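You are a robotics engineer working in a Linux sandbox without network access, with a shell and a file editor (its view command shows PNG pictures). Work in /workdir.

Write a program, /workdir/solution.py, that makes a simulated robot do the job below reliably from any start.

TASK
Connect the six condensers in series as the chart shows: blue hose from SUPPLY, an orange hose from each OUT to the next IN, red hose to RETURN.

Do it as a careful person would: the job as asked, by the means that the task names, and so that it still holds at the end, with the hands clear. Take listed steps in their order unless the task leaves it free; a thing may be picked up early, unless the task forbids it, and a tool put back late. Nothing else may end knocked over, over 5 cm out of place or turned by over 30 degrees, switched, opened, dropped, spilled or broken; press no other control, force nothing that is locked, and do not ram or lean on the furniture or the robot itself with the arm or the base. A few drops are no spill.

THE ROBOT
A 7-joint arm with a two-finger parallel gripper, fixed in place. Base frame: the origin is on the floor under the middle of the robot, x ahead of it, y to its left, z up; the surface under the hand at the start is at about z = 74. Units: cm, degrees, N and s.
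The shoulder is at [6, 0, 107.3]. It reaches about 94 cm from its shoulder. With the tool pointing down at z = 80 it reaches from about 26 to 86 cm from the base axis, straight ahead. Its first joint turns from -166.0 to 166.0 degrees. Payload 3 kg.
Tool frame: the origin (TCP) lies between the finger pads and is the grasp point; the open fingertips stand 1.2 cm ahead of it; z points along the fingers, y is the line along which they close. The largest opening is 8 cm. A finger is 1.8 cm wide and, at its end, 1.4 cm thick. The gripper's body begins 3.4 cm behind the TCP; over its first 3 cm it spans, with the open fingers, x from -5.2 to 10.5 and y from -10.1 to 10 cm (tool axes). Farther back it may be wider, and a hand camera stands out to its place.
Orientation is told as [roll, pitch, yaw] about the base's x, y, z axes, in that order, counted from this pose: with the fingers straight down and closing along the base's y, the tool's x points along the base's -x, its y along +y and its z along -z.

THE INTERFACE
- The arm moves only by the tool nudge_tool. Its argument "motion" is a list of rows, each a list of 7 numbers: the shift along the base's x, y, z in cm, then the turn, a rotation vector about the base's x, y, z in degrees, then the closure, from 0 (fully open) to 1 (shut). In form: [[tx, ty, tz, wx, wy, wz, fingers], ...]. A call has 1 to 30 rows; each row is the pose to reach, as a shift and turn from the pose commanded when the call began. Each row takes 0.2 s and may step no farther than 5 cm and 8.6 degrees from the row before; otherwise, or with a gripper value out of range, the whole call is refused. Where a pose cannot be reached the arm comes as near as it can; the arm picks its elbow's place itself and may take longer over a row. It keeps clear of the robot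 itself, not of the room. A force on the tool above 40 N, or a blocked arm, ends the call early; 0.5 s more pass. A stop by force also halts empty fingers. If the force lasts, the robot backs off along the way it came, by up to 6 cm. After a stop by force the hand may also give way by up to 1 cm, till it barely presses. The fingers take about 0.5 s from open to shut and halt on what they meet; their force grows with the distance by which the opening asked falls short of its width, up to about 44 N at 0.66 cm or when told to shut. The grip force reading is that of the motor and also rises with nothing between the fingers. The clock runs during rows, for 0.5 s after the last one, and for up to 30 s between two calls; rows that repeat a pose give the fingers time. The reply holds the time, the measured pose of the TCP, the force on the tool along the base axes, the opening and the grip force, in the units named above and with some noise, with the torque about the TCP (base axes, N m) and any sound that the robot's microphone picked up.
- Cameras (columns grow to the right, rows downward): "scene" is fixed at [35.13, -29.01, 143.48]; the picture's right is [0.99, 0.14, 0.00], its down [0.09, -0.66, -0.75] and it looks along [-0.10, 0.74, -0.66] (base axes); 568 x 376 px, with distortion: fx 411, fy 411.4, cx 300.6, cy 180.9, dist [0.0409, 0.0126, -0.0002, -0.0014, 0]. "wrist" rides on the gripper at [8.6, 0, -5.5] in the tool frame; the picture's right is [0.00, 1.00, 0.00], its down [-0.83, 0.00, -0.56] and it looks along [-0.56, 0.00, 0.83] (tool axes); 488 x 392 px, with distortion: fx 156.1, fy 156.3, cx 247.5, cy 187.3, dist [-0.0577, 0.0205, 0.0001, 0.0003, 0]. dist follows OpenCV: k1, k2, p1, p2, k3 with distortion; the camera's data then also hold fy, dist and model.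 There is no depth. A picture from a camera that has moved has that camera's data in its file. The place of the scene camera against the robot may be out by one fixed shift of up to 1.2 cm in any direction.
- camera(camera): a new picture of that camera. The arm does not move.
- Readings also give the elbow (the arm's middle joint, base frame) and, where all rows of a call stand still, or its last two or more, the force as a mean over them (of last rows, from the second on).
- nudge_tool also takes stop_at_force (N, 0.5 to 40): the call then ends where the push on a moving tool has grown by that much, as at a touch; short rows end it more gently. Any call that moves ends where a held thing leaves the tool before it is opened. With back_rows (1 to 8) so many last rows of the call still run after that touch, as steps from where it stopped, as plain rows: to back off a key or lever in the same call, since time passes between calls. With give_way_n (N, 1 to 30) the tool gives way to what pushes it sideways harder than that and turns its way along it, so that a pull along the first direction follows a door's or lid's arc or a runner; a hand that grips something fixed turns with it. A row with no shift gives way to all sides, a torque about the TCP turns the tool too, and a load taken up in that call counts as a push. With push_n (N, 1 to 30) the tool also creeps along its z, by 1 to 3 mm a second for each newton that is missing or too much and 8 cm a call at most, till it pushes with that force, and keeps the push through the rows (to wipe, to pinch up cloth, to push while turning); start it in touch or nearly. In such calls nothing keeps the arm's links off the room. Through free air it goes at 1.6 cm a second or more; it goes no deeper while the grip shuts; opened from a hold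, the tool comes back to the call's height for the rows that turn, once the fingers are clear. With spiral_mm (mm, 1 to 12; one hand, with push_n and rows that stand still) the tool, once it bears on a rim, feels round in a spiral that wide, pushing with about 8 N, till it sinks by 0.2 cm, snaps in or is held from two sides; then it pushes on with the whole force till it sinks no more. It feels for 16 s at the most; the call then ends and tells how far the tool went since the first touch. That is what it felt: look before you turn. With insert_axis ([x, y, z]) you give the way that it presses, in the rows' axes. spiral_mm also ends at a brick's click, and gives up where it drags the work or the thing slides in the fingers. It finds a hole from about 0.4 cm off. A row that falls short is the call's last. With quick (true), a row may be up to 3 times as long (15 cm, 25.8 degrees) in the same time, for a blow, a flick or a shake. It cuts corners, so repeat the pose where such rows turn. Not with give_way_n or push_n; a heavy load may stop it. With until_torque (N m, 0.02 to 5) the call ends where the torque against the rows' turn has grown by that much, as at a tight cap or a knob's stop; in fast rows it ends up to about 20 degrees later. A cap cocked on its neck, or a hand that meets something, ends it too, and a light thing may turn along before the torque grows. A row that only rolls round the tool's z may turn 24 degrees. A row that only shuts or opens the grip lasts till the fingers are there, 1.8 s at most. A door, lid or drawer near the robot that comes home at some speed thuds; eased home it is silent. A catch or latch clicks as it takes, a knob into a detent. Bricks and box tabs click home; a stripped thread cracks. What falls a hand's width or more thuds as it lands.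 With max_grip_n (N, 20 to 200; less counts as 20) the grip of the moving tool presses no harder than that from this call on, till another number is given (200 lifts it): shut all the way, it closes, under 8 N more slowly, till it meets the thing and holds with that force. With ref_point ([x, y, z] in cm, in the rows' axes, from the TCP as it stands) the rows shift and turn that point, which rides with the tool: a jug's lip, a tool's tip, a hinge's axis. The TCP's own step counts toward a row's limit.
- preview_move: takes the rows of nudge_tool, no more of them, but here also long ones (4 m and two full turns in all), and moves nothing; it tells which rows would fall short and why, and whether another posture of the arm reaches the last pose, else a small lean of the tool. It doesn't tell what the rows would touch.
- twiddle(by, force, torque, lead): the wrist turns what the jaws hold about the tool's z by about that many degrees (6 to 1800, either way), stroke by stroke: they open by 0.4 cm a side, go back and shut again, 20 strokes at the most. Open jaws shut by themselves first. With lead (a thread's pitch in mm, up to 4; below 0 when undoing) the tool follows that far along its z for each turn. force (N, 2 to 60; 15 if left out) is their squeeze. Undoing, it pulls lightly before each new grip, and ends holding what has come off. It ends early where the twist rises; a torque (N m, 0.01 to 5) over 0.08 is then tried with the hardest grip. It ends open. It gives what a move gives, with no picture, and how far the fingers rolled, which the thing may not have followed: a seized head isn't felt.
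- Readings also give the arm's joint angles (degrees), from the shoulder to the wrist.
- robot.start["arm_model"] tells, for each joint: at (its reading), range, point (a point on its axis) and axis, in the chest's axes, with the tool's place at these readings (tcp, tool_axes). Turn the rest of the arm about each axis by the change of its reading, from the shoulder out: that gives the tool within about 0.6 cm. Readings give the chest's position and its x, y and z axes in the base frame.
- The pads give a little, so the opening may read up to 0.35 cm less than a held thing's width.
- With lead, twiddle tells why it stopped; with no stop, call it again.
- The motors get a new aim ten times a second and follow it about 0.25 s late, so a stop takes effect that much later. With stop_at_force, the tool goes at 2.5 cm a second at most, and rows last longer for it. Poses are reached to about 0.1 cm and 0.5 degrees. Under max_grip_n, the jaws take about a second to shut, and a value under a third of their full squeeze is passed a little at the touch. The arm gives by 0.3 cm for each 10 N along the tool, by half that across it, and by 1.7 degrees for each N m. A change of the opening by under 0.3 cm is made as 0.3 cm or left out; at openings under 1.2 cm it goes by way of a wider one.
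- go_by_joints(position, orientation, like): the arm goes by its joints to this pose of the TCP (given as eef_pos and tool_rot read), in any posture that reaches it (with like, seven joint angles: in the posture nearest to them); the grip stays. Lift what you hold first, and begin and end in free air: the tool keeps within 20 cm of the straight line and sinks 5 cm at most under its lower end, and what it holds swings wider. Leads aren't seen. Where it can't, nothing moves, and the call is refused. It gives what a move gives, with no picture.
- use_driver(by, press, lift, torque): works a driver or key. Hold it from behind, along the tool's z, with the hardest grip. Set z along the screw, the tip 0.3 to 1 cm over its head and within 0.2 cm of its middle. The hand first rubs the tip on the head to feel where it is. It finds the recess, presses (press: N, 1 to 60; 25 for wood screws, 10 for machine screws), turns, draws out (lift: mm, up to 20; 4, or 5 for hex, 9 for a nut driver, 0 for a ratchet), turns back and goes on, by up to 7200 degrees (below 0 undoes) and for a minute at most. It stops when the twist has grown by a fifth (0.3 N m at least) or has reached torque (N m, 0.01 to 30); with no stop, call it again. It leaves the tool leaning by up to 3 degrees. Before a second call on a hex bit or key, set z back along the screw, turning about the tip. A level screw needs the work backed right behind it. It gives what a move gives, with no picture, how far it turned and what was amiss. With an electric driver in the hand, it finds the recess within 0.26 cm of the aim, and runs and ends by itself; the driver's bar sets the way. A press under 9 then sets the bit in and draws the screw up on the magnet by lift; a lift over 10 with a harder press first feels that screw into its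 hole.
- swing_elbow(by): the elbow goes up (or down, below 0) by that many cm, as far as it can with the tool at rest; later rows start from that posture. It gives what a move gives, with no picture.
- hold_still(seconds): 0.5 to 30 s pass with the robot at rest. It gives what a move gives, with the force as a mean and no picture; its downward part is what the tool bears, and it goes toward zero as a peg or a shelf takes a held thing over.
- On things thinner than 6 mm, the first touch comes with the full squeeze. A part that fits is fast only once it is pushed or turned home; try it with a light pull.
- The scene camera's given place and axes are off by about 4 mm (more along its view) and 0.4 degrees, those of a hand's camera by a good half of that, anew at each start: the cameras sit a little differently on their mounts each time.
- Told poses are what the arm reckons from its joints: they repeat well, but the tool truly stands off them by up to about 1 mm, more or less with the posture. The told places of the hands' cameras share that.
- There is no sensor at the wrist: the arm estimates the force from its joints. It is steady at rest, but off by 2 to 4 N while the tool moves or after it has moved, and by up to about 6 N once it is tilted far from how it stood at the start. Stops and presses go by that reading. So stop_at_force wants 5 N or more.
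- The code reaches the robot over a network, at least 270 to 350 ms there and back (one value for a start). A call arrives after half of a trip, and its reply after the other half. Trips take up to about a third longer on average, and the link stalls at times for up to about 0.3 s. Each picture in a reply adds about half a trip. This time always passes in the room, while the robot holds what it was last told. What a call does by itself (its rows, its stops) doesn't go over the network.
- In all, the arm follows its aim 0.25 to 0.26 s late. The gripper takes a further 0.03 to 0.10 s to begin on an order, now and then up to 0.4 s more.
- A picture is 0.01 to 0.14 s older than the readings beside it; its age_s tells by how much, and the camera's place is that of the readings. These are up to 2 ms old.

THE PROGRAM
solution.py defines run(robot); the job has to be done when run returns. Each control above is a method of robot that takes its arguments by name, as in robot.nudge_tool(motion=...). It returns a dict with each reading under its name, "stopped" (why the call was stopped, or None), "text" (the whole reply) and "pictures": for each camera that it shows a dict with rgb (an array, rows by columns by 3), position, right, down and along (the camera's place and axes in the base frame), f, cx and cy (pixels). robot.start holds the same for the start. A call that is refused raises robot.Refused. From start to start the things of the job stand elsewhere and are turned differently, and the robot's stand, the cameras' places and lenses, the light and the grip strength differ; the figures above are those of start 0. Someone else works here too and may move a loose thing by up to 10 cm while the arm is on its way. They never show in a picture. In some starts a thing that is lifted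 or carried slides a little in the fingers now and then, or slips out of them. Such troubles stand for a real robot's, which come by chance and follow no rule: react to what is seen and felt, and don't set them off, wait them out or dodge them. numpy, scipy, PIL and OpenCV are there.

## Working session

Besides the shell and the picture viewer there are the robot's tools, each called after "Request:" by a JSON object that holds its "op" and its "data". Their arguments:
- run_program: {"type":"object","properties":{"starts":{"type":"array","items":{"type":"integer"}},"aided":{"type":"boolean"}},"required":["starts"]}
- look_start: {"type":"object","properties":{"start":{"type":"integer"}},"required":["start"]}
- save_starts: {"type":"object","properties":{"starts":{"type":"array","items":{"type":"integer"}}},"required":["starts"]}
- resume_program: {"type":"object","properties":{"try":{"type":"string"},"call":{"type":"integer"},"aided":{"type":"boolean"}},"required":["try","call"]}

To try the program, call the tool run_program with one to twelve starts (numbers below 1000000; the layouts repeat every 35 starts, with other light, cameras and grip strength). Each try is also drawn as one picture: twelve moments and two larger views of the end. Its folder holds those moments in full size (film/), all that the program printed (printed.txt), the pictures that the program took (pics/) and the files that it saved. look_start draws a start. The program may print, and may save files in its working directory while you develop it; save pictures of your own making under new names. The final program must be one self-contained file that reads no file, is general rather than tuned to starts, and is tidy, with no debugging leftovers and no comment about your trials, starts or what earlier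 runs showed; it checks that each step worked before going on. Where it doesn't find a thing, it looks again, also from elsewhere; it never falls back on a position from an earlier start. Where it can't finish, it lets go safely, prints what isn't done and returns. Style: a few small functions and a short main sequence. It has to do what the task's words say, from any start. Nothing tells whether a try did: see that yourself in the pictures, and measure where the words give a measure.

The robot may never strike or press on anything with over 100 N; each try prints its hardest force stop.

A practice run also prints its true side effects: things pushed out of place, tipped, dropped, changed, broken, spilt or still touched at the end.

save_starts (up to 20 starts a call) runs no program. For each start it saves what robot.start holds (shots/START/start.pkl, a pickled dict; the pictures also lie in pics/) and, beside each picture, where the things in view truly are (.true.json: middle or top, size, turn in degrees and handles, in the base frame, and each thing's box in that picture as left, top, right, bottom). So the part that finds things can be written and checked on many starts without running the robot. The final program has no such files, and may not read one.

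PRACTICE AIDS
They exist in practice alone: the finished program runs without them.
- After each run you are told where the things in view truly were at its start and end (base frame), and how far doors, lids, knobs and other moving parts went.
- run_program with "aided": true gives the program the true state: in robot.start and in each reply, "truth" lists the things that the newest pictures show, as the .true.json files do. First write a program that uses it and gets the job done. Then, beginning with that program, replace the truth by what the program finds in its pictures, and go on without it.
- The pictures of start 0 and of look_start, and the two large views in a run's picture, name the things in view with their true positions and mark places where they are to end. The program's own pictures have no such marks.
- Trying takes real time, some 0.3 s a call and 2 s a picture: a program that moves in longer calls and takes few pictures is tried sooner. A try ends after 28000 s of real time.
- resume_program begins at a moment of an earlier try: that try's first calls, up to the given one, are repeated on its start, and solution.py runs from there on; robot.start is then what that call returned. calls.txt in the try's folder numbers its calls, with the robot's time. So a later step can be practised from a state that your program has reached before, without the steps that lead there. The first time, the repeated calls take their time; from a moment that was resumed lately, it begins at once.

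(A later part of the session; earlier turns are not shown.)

```bash
cd /workdir && wc -l src/*.py && cat src/a_core.py src/b_arm.py
```

```text
  199 src/a_core.py
   89 src/b_arm.py
  200 src/c_see.py
  101 src/d_plan.py
  261 src/e_act.py
   19 src/z_debug.py
  869 total
"""Connect six condensers in series: blue hose, five orange hoses, red hose."""
from collections import namedtuple
from itertools import combinations, product

import cv2
import numpy as np
from scipy.optimize import least_squares
from scipy.spatial import cKDTree
from scipy.spatial.transform import Rotation

UP = np.array([0.0, 0.0, 1.0])
TOOL_DOWN = np.diag([-1.0, 1.0, -1.0])
TABLE = 74.0
PORT_HEIGHT = 4.8
PORTS = np.array([0] + [4.7 + 7 * k + d for k in range(6) for d in (0, 3.2)] + [47.6])
HOSE_LENGTH, STEP = 29.6, 0.78
LYING = 0.65 - PORT_HEIGHT
MANIFOLD = np.array([[-3, -3.1, -PORT_HEIGHT], [50.7, 2, 0]])
# Boxes that the hand keeps out of: manifold, table, base plate, condenser rack, chart, the neighbours' things.
SOLIDS = np.array([MANIFOLD, [[-99, -99, -99], [99, 99, -PORT_HEIGHT]], [[-3.5, -4.5, -9], [51.2, 12, -2.8]],
                   [[-3, 6, -9], [51, 14, 9.8]], [[-9, 16, -9], [60, 40, 35]],
                   [[-99, -24, -9], [-13.5, 0, -0.6]], [[-99, -30, -9], [-21, 40, 6]], [[73, -12, -9], [99, 40, 12]]])
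TILTS = [44, 48, 51, 54, 38]
ORANGE, RED, BLUE, WHITE, CLEAR = range(5)
HUES = {ORANGE: (61, 17), RED: (4, 22), BLUE: (-124, 18)}

# Points on a coupling: distance from the sleeve's middle toward the tip, radius, degrees from the camera's side.
FACES = np.array([(s, 0.65, a) for s in (-0.75, 0, 0.75) for a in (-42, 0, 42)] + [(-1.55, 0.42, 0), (-2.3, 0.3, 0), (-2.8, 0, 0)])
SIDES = np.array([(s, r, a) for s, r in ((-0.8, 0.65), (-0.3, 0.65), (0.3, 0.65), (0.8, 0.65), (-1.55, 0.42), (1.6, 0.22), (-2.3, 0.3))
                  for a in (-90, 90)])
RIMS = np.array([(s, 0.65, a) for s in (1.1, -1.1) for a in (-50, 50)] + [(-1.9, 0.3, 0)])
CUE_WEIGHTS = np.r_[[1] * 9, 2, 2, 1.5, [1] * 8, [0.5] * 6, [1.5] * 5]
# Its exact outline: flanks (distance, offset across), steps (the same, outer and inner radius), the round tip.
FLANKS = np.array([(s, side * r) for side in (-1, 1) for s, r in (
    (-1.7, 0.41), (-1.37, 0.46), (-0.8, 0.605), (-0.4, 0.605), (0.3, 0.605), (0.6, 0.605), (0.9, 0.605), (1.35, 0.27), (1.65, 0.27))])
STEPS = np.array([(s, side * x, outer, inner) for side in (-1, 1) for s, outer, inner, offsets in (
    (1.07, 0.605, 0.27, (0.08, 0.4, 0.5)), (-1.07, 0.605, 0.5, (0.11, 0.33, 0.54)), (-1.93, 0.37, 0.3, (0.07, 0.2))) for x in offsets])
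TIP = np.array([(np.sin(a), np.cos(a)) for a in np.radians([-45, -15, 15, 45])])

Coupling = namedtuple("Coupling", "colour centre axis score")
Hose = namedtuple("Hose", "colour ends line")
Grasp = namedtuple("Grasp", "cost point frame way opening on_table")


def unit(v):
    v = np.asarray(v, float)
    return v / np.maximum(np.linalg.norm(v, axis=-1, keepdims=True), 1e-9)


def ramp(x, zero, one):
    return np.clip((x - zero) / (one - zero), 0, 1)


def turn(axis, degrees):
    return Rotation.from_rotvec(unit(axis) * degrees, degrees=True).as_matrix()


def angle(a, b):
    return np.degrees(np.arccos(np.clip(np.sum(unit(a) * unit(b), -1), -1, 1)))


class Bench:
    """The manifold's frame: x along the ports from SUPPLY, y toward the condensers, z up from their faces."""

    def __init__(self, origin, yaw):
        self.origin, self.yaw, self.axes = np.array(origin, float), yaw, turn(UP, yaw)

    def to_base(self, points):
        return np.asarray(points) @ self.axes.T + self.origin

    def from_base(self, points):
        return (np.asarray(points) - self.origin) @ self.axes


class View:
    """A picture with its camera; `mount` corrects the told place, `bench` sets the frame."""

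    def __init__(self, picture, bench=None, mount=np.zeros(6)):
        self.picture = picture
        self.rgb = cv2.GaussianBlur(picture["rgb"].astype(np.float32), (0, 0), 0.5)
        self.log = np.log(picture["rgb"].astype(np.float32) + 10)
        tint = self.log[:300] - self.log[:300].mean(2, keepdims=True)
        self.log -= np.median(tint.reshape(-1, 3), 0)
        self.place(bench, mount)
        r, g, b = cv2.split(cv2.GaussianBlur(self.log, (0, 0), 0.5))
        hue, strength = np.degrees(np.arctan2(g - b, r - g)), np.hypot(g - b, r - g)
        paints = [ramp(strength, 0.2, 0.55) * ramp(abs(hue - mid), span, span - 7) for mid, span in HUES.values()]
        white = ramp(strength, 0.35, 0.15) * ramp(g - np.median(g[:300]), -0.7, -0.1)
        self.paint = np.dstack(paints + [white, np.ones_like(g)]).astype(np.float32)

    def hide_hand(self, at, frame, gap):
        """Mark the part of the picture that the gripper covers."""
        clear = np.ones(self.log.shape[:2], np.uint8)
        parts = [[(x, y, z) for x in (-3, 2.7) for y in (-10, -5, 0, 5, 10) for z in (-3.4, -4)]]
        for side in (-1, 1):
            parts.append([(x, side * (gap / 2 + y), z) for x in (-1.05, 1.05)
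                          for y, z in ((-0.1, 1.3), (1.5, 1.3), (0.3, -3.4), (2.9, -2), (2.9, -3.4))])
        for part in parts:
            cv2.fillConvexPoly(clear, cv2.convexHull(self.pixels(at + np.array(part) @ frame.T).astype(np.int32)), 0)
        self.paint *= clear[..., None]
        return self

    def place(self, bench, mount):
        told = np.array([self.picture[k] for k in ("right", "down", "along")], float)
        self.axes = Rotation.from_rotvec(mount[3:], degrees=True).as_matrix() @ told
        self.eye = self.picture["position"] + mount[:3] @ told
        if bench is not None:
            self.axes, self.eye = self.axes @ bench.axes, bench.from_base(self.eye)
        return self

    def pixels(self, points):
        p = self.picture
        k1, k2, p1, p2, k3 = p.get("dist", np.zeros(5))
        c = ((points - self.eye) @ self.axes.T).astype(points.dtype)
        depth = np.maximum(c[..., 2], 0.3 * np.hypot(c[..., 0], c[..., 1]) + 1e-6)
        x, y = c[..., 0] / depth, c[..., 1] / depth
        r = x * x + y * y
        gain = 1 + r * (k1 + r * (k2 + r * k3))
        return np.stack([p["f"] * (x * gain + 2 * p1 * x * y + p2 * (r + 2 * x * x)) + p["cx"],
                         p.get("fy", p["f"]) * (y * gain + p1 * (r + 2 * y * y) + 2 * p2 * x * y) + p["cy"]], -1)

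    def sample(self, image, points):
        """The image's values where the points show; zero outside the picture."""
        at = self.pixels(points).astype(np.float32).reshape(-1, 2)
        rows = np.pad(at, ((0, 1024 - len(at) % 1024), (0, 0))).reshape(-1, 1024, 2)
        got = cv2.remap(image, rows, None, cv2.INTER_LINEAR)
        return got.reshape(-1, *image.shape[2:])[:len(at)].reshape(*points.shape[:-1], *image.shape[2:])


def plane(xs, ys, z):
    x, y = np.meshgrid(xs, ys)
    return np.dstack([x, y, np.full(x.shape, float(z))])


def find_manifold(pictures):
    """Rough frame of the blue bar with its seven red ports, or None."""
    cells = np.arange(-100, 100, 0.4)
    top = plane(cells, cells, TABLE + PORT_HEIGHT)
    blue = red = 0
    for view in map(View, pictures):
        r, g, b = cv2.split(view.log)
        bluish = view.sample(np.clip((b - r) / 0.5, 0, 1), top)
        warm = view.sample(r - g, top)
        spots = cv2.GaussianBlur(warm, (0, 0), 1.2) - cv2.GaussianBlur(warm, (0, 0), 4)
        blue, red = np.maximum(blue, bluish), red + np.clip(spots / 0.3, -1, 1) * cv2.blur(bluish, (11, 11))
    x, y = np.meshgrid(*[np.arange(-75, 76) * 0.4] * 2)
    best = (0.0, None)
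    for yaw in np.arange(-180, 180, 1.5):
        along, back = turn(UP, yaw).T[:2]
        u, n = x * along[0] + y * along[1], x * back[0] + y * back[1]
        bar = (abs(u) < 26.8) & (abs(n + 0.6) < 2.5)
        rim = (abs(u) < 30) & (abs(n + 0.6) < 7) & ~bar
        dots = np.hypot(abs(u[..., None] + PORTS[-1] / 2 - PORTS[[2, 4, 6, 8, 10, 12, 13]]).min(-1), n) < 0.6
        score = np.maximum(cv2.filter2D(blue, -1, bar / bar.sum() - rim / rim.sum()), 0)
        score *= cv2.filter2D(red, -1, dots / dots.sum()) * (top @ back > 30) * (np.hypot(*top.T[:2]).T < 95)
        at = np.unravel_index(score.argmax(), score.shape)
        if score[at] > best[0]:
            best = (score[at], Bench(top[at] - PORTS[-1] / 2 * along, yaw))
    note('manifold score', best[0])  # DEBUG
    return best[1] if best[0] > 0.05 else None


def spot_port(view, port, reach):
    """The pixel at which a port's ring shows, sought within `reach` of its expected place, or None."""
    step = 0.05
    ring = np.hypot(*np.meshgrid(*[np.arange(-27, 28) * step] * 2))
    pattern = (ring < 1.06) * (1.0 if port % 2 == 0 and port or port == 13 else 0.6)
    pattern[(ring > 0.92) & (ring < 1.06)], pattern[ring < 0.28] = 1.1, 0
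    cells = np.arange(-27 - int(reach / step), 28 + int(reach / step)) * step
    patch = view.sample(view.picture["rgb"][..., 0].astype(np.float32), plane(PORTS[port] + cells, cells, 0))
    match = cv2.matchTemplate(patch, cv2.GaussianBlur(pattern.astype(np.float32), (0, 0), 1.6), cv2.TM_CCOEFF_NORMED)
    i, j = np.unravel_index(match.argmax(), match.shape)
    if match[i, j] < 0.8 or patch.min() == 0 or not (0 < i < len(match) - 1 and 0 < j < len(match) - 1):
        return None
    peak = [(m[0] - m[2]) / (2 * (m[0] - 2 * m[1] + m[2]) - 1e-9) for m in (match[i, j - 1:j + 2], match[i - 1:i + 2, j])]
    return view.pixels(np.array([PORTS[port] + cells[j + 27] + peak[0] * step, cells[i + 27] + peak[1] * step, 0]))


def calibrate(views, bench):
    """Fit the manifold's frame and the wrist camera's true mount to the port rings in all views."""
    x = np.r_[bench.origin, bench.yaw, np.zeros(6)]
    for reach in (1.5, 0.6, 0.3):
        seen = []
        for view in views:
            view.place(Bench(x[:3], x[3]), x[4:])
            spots = {k: spot_port(view, k, reach) for k in range(14) if np.linalg.norm([PORTS[k], 0, 0] - view.eye) < 30}
            spots = {k: s for k, s in spots.items() if s is not None}
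            if spots:
                seen.append((view, np.outer(PORTS[list(spots)], [1, 0, 0]), np.array(list(spots.values()))))
        if sum(len(s[1]) for s in seen) < 2 * len(views):
            return None

        def misfit(x):
            errors = [(v.place(Bench(x[:3], x[3]), x[4:]).pixels(p) - s).ravel() for v, p, s in seen]
            return np.concatenate(errors + [x[4:] / 0.25 * 0.3])

        x = least_squares(misfit, x, loss="soft_l1", f_scale=0.5).x
    note('calib', [len(s[1]) for s in seen], x.round(3).tolist(), 'rms', np.sqrt(np.mean(misfit(x)[:-6] ** 2)).round(3))  # DEBUG
    return Bench(x[:3], x[3]), x[4:]


def hand_frame(pitch, yaw=0.0):
    """Tool axes in the bench frame, camera on the robot's side; pitch > 0 points the fingers away from the robot."""
    return turn(UP, yaw) @ turn([1, 0, 0], pitch) @ np.array([[0.0, -1, 0], [-1, 0, 0], [0, 0, -1]])


class Arm:
    """The robot, driven in the bench frame."""

    def __init__(self, robot, bench):
        self.robot, self.bench, self.mount, self.reply = robot, bench, np.zeros(6), robot.start
        self.opening, self.clicks = robot.start["finger_gap"], 0

    @property
    def at(self):
        return self.bench.from_base(self.reply["eef_pos"])

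    @property
    def frame(self):
        return self.bench.axes.T @ Rotation.from_euler("xyz", self.reply["tool_rot"], degrees=True).as_matrix() @ TOOL_DOWN

    @property
    def gap(self):
        return self.reply["finger_gap"]

    def rows(self, start, poses):
        grip = float(np.clip(1 - self.opening / 8, 0, 1))
        return [[*map(float, self.bench.axes @ (p - start[0])),
                 *map(float, self.bench.axes @ Rotation.from_matrix(r @ start[1].T).as_rotvec(degrees=True)), grip] for p, r in poses]

    def go(self, *stops, opening=None, step=3.5, rest=0, **options):
        """Move through stops, each a point or a (point, frame) pair; True if nothing stopped the move."""
        self.opening = self.opening if opening is None else opening
        path = [(self.at, self.frame)]
        for stop in stops or [self.at]:
            (p0, r0), (p1, r1) = path[-1], stop if isinstance(stop, tuple) else (stop, path[-1][1])
            spin = Rotation.from_matrix(r1 @ r0.T).as_rotvec()
            count = int(max(np.linalg.norm(p1 - p0) / step, np.degrees(np.linalg.norm(spin)) / 7.5)) + 1
            path += [(p0 + (p1 - p0) * s, Rotation.from_rotvec(spin * s).as_matrix() @ r0)
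                     for s in np.arange(1, count + 1) / count]
        path += path[-1:] * rest
        for first in range(0, len(path) - 1, 30):
            self.reply = self.robot.nudge_tool(motion=self.rows(path[first], path[first + 1:first + 31]), **options)
            self.clicks += "snap" in str(self.reply.get("heard"))
            trace(self, path[-1])  # DEBUG
            if self.reply["stopped"]:
                return False
        return True

    def reaches(self, *poses):
        reply = self.robot.preview_move(motion=self.rows((self.at, self.frame), poses))
        note('short', reply['text'][:150]) if "would fall short" in reply else None  # DEBUG
        return "would fall short" not in reply

    def travel(self, point, frame, **options):
        """Go to a pose by way of the free air in front of the manifold."""
        point = np.array(point, float)
        lane = [np.array([p[0], min(p[1], -13), max(p[2], 12)]) for p in (self.at, point)]
        if np.linalg.norm(point - self.at) < 12 and angle(frame[:, 2], self.frame[:, 2]) < 40:
            return self.go((point, frame), **options)
        return self.go(lane[0], (lane[1], frame), point, **options)

    def lower_elbow(self):
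        """Swing the elbow out to the side, where the wrist can tilt far enough over the near ports."""
        point = self.bench.to_base([24, -14, 16])
        bearing = np.degrees(np.arctan2(point[1], point[0] - 6))
        side = 1 if bearing < 30 else -1
        self.travel([24, -14, 16], hand_frame(0))
        turned = Rotation.from_matrix(self.bench.axes @ hand_frame(0) @ TOOL_DOWN).as_euler("xyz", degrees=True)
        for share in (0.5, 1.0):
            swing = side * share
            like = [bearing + 85 * swing, 62 * share, -85 * swing, 125, 68 * swing, 70, bearing - self.bench.yaw - 90 - 42 * swing]
            try:
                self.reply = self.robot.go_by_joints(position=point.tolist(), orientation=turned.tolist(), like=like)
            except self.robot.Refused as e:
                note('refused', e)  # DEBUG
                continue
            trace(self, (self.at, self.frame))  # DEBUG

    def look(self, hide_hand=True):
        shot = self.robot.camera(camera="wrist")
        keep(self, shot)  # DEBUG
        view = View(shot["pictures"]["wrist"], self.bench, self.mount)
        return view.hide_hand(self.at, self.frame, self.gap) if hide_hand else view

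    def look_from(self, point, frame, **options):
        self.go((np.array(point, float), frame), rest=1, **options)
        return self.look()
```

```bash
cd /workdir && cat src/c_see.py
```

```text
def directions(count):
    """Unit vectors spread evenly over the sphere."""
    k = np.arange(count) + 0.5
    z, spin = 1 - 2 * k / count, k * np.pi * (3 - 5 ** 0.5)
    return np.c_[np.sqrt(1 - z * z) * np.cos(spin), np.sqrt(1 - z * z) * np.sin(spin), z]


def behind_manifold(points, eye):
    """Whether the manifold's body hides the points from the eye."""
    ends = (MANIFOLD[:, None] + [[[0.1]], [[-0.1]]] - eye) / (points.reshape(-1, 3) - eye + 1e-9)
    enter, leave = ends.min(0).max(1), ends.max(0).min(1)
    return ((enter < leave) & (enter < 1) & (leave > 0)).reshape(points.shape[:-1])


def hose_likeness(views, colour, points):
    """0..1: how well the points show the hose's colour in all views that see them."""
    total = seen = 0
    for view in views:
        paint = view.sample(view.paint[..., [colour, CLEAR]], points)
        weight = paint[..., 1] * ~behind_manifold(points, view.eye)
        total, seen = total + weight * np.log(0.08 + 0.92 * paint[..., 0]), seen + weight
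    return np.exp((total + np.log(0.1) * np.maximum(2 - seen, 0)) / np.maximum(seen, 2))


def coupling_score(views, colour, centres, axes, blur):
    """0..1: how well couplings at these poses match the views, by their colours and outlines."""
    total = seen = 0
    for view in views:
        sight = unit(view.eye - centres)
        facing = np.sum(sight * axes, 1, keepdims=True)
        across = unit(np.cross(axes, sight))
        toward, upward = np.cross(across, axes), np.cross(sight, across)

        def at(rows, flip=1):
            s, r, a = rows[:, 0], rows[:, 1], np.radians(rows[:, 2])
            return (centres[:, None] + s[:, None] * axes[:, None] + (r * np.sin(a))[:, None] * across[:, None]
                    + (r * np.cos(a) * flip)[..., None] * toward[:, None])

        def contrast(points, normal):
            step = view.sample(view.log, points + blur * normal[:, None]) - view.sample(view.log, points - blur * normal[:, None])
            return np.tanh(np.linalg.norm(step, axis=-1) / 0.7)

        paint = view.sample(view.paint, at(FACES))
        sleeve = paint[:, :9, WHITE if colour == ORANGE else colour]
        side, rim = contrast(at(SIDES), across), contrast(at(RIMS, np.where(facing * RIMS[:, 0] > 0, -1, 1)), upward)
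        cues = np.c_[sleeve, 1 - paint[:, 9, :3].sum(1).clip(0, 1), paint[:, 10:, colour], side, rim]
        weight = paint[..., CLEAR].min(1) * ~behind_manifold(centres, view.eye) * (1.05 - facing[:, 0] ** 2)
        weight *= np.minimum(20 / np.linalg.norm(view.eye - centres, axis=1), 2) ** 2
        total, seen = total + weight * (np.log(0.05 + 0.95 * cues) @ CUE_WEIGHTS) / CUE_WEIGHTS.sum(), seen + weight
    return np.exp((total + np.log(0.1) * 0.1) / (seen + 0.1))


def outline_score(views, centres, axes, blur):
    """How sharp the views' edges are along the outlines of couplings at these poses; `blur` is in pixels."""
    total = seen = 0
    for view in views:
        sight = view.eye - centres
        distance = np.linalg.norm(sight, axis=1)
        across = unit(np.cross(axes, sight))
        toward, upward = np.cross(across, axes), unit(np.cross(sight, across))
        s, x, outer, inner = STEPS.T
        shown = (np.sum(sight * axes, 1, keepdims=True) - s) * s > 0
        front = np.sqrt(outer ** 2 - x ** 2)
        depth = np.where(shown, np.where(abs(x) < inner, np.sqrt(abs(inner ** 2 - x ** 2)), -front), front)
        tip = TIP[:, :1] * across[:, None] + TIP[:, 1:] * upward[:, None]
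        plane_axes = np.stack([axes, across], 1)
        points = centres[:, None] + np.concatenate([FLANKS @ plane_axes, STEPS[:, :2] @ plane_axes + depth[..., None] * toward[:, None],
                                                    1.75 * axes[:, None] + 0.27 * tip], 1)
        normals = np.concatenate([across[:, None].repeat(len(FLANKS), 1), upward[:, None].repeat(len(STEPS), 1), tip], 1)
        normals *= (blur * distance / view.picture["f"])[:, None, None]
        edges = np.linalg.norm(view.sample(view.rgb, points + normals) - view.sample(view.rgb, points - normals), axis=-1)
        middle = centres.mean(0, keepdims=True)
        weight = view.sample(view.paint, middle + [[-1.5], [0], [1.5]] * axes.mean(0))[:, CLEAR].min() * ~behind_manifold(middle, view.eye)[0]
        weight /= distance.mean() ** 2
        total, seen = total + weight * np.log1p(edges / 15).mean(1), seen + weight
    return total / (seen + 1e-9)


def nearest(views, point):
    """The views that show the point, without those from much farther off."""
    ranges = np.array([np.linalg.norm(view.eye - point) + 1000 * (view.sample(view.paint, point[None])[0, CLEAR] == 0) for view in views])
    return [view for view, far in zip(views, ranges) if far <= max(1.7 * ranges.min(), min(np.sort(ranges)[:4][-1], 40))]


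def climb(score, guess, freedom, rounds):
    """The best-scoring pose near the guess; each row of `freedom` is a likely change of its centre and axis."""
    random = np.random.default_rng(0)
    mean, cov = np.zeros(len(freedom)), np.eye(len(freedom))
    for k in range(rounds):
        tries = random.multivariate_normal(mean, cov, 200)
        poses = np.r_[guess.centre, guess.axis] + tries @ freedom
        scores = score(poses[:, :3], unit(poses[:, 3:]), k)
        best = tries[np.argsort(scores)[-24:]]
        mean, cov = best.mean(0), 0.25 * cov + 0.9 * np.cov(best.T)
    return Coupling(guess.colour, guess.centre + mean @ freedom[:, :3], unit(guess.axis + mean @ freedom[:, 3:]), scores.max())


def fit_coupling(views, guess, freedom=np.diag([0.3, 0.3, 0.3, 0.15, 0.15, 0.15])):
    """The pose near the guess that matches a coupling's colours best."""
    views = nearest(views, guess.centre)
    return climb(lambda centres, axes, _: coupling_score(views, guess.colour, centres, axes, 0.15), guess, freedom, 9)


def refine(views, guess, freedom=np.diag([0.15, 0.15, 0.15, 0.1, 0.1, 0.1])):
    """The pose near the guess at which the outline fits best."""
    views = nearest(views, guess.centre)
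    best = climb(lambda centres, axes, k: outline_score(views, centres, axes, max(0.8, 2 - 0.4 * k)), guess, freedom, 14)
    return best._replace(score=guess.score)


def find_couplings(views, colour, low, high, known=()):
    """The couplings on hoses of this colour within a box, best first, but for the known ones."""
    grid = np.stack(np.meshgrid(*[np.arange(a, b, 0.35, dtype=np.float32) for a, b in zip(low, high)]), -1).reshape(-1, 3)
    grid = grid[sum(view.sample(view.paint[..., colour].copy(), grid) for view in views) > 1]
    ends = grid[hose_likeness(views, colour, grid) > 0.4]
    ways = directions(120).astype(np.float32)
    ends, axes = np.repeat(ends, len(ways), 0), np.tile(ways, (len(ends), 1))
    for offset, wanted in ((-1.0, True), (0.75, False)):
        keep = (hose_likeness(views, colour, ends + offset * axes) > 0.35) == wanted
        ends, axes = ends[keep], axes[keep]
    centres = ends + 2.2 * axes
    keep = (room_clearance(centres, SOLIDS[:3]) > 0.2) & (hose_likeness(views, WHITE if colour == ORANGE else colour, centres) > 0.4)
    centres, axes = centres[keep], axes[keep]
    score = coupling_score(views, colour, centres, axes, 0.28)
    found = list(known)
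    for _ in range(30):
        for end in found:
            score[(np.linalg.norm(centres - end.centre, axis=1) < 1.25) & (axes @ end.axis > 0)] = 0
        if score.max(initial=0) < 0.25:
            break
        k = score.argmax()
        end = fit_coupling(views, Coupling(colour, centres[k], axes[k], 0))
        note('found', colour, f1(end.centre, 1), f1(end.axis, 1), f1(end.score)) if end.score > 0.45 else None  # DEBUG
        score[np.linalg.norm(centres - centres[k], axis=1) < 0.9] = 0
        if end.score > 0.53:
            found.append(refine(views, end))
    found.sort(key=lambda c: -c.score)
    return [c for k, c in enumerate(found) if c.score < 1 and all(np.linalg.norm(c.centre - o.centre) > 1.15 for o in found[:k])]


def follow_hose(views, start, length):
    """Beam search along the hose from a coupling: the likeliest centre lines of this length and their scores."""
    bends = directions(300)[:30]
    lines, ways, scores = (start.centre - 1.9 * start.axis)[None, None], -start.axis[None], np.zeros(1)
    for _ in range(round(length / STEP)):
        side = unit(np.cross(ways, [0.31, 0.12, 0.94]))
        turned = (bends @ np.stack([side, np.cross(ways, side), ways], 1)).reshape(-1, 3)
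        parent = np.repeat(np.arange(len(ways)), len(bends))
        points = lines[parent, -1] + STEP * turned
        total = scores[parent] + np.log(hose_likeness(views, start.colour, points)) - 3 * (1 - np.tile(bends[:, 2], len(ways)))
        total -= 3 * (points[:, 2] < -PORT_HEIGHT) + 3 * (np.linalg.norm(lines[parent, :-6] - points[:, None], axis=2) < 0.45).any(1)
        order = np.argsort(-total)
        cells = np.round(np.c_[points / 0.45, turned / 0.6])[order].astype(int) @ 1000 ** np.arange(6)
        keep = order[np.sort(np.unique(cells, return_index=True)[1])[:200]]
        lines, ways, scores = np.concatenate([lines[parent[keep]], points[keep, None]], 1), turned[keep], total[keep]
    return lines, scores


def join_ends(views, ends):
    """Hoses from couplings of one colour: two ends belong together where their halves of the hose meet."""
    halves = [follow_hose(views, end, HOSE_LENGTH / 2) for end in ends]
    pairs = []
    for (i, (a, score_a)), (j, (b, score_b)) in combinations(enumerate(halves), 2):
        miss = np.linalg.norm(a[:, None, -1] - b[:, -1], axis=2)
        kink = 1 + unit(a[:, -1] - a[:, -2]) @ unit(b[:, -1] - b[:, -2]).T
        fit = score_a[:, None] + score_b - 2 * miss ** 2 - 8 * kink
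        m, n = np.unravel_index(fit.argmax(), fit.shape)
        pairs.append((fit[m, n] * STEP / HOSE_LENGTH, i, j, np.vstack([a[m], b[n, ::-1]])))
    hoses, single = [], set(range(len(ends)))
    for fit, i, j, line in sorted(pairs, key=lambda p: -p[0]):
        upright = min(ends[i].centre[2], ends[j].centre[2]) > -2.5
        if (fit > -1.0 or upright or ends[i].colour != ORANGE) and {i, j} <= single:
            hoses.append(Hose(ends[i].colour, [ends[i], ends[j]], line))
            single -= {i, j}
            note('pair', f1(ends[i].centre, 1), f1(ends[j].centre, 1), f1(fit))  # DEBUG
    return hoses + [Hose(ends[i].colour, [ends[i]], follow_hose(views, ends[i], HOSE_LENGTH)[0][0]) for i in single]


def port_shift(view, near):
    """How far the ports stand from where they were expected, as this view shows the free ones around `near`."""
    spots = {k: spot_port(view, k, 0.6) for k in range(14) if abs(PORTS[k] - PORTS[near]) < 15}
    spots = {k: s for k, s in spots.items() if s is not None}
    points, pixels = np.outer(PORTS[list(spots)], [1, 0, 0]), np.reshape(list(spots.values()), (-1, 2))
    fit = least_squares(lambda d: np.r_[(view.pixels(points + d) - pixels).ravel(), d * 2], np.zeros(3), loss="soft_l1", f_scale=0.4)
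    note('ports', list(spots), f1(fit.x), f1(np.sqrt(np.mean(fit.fun ** 2))))  # DEBUG
    return fit.x


def seated(colour, port):
    return Coupling(colour, np.array([PORTS[port], 0, 1.1]), -UP, 1)


def seat_height(views, colour, port):
    """How far the coupling in a port stands above its seat, or None if there is none."""
    fit = fit_coupling(views, seated(colour, port), np.diag([0.06, 0.06, 0.35, 0.03, 0.03, 0]))
    fit = refine(views, fit, np.diag([0.06, 0.06, 0.15, 0.03, 0.03, 0]))
    note('seat', port, f1(fit.centre - [PORTS[port], 0, 1.1]), f1(fit.axis), f1(fit.score))  # DEBUG
    return fit.centre[2] - 1.1 if fit.score > 0.4 and np.hypot(fit.centre[0] - PORTS[port], fit.centre[1]) < 0.4 else None
```

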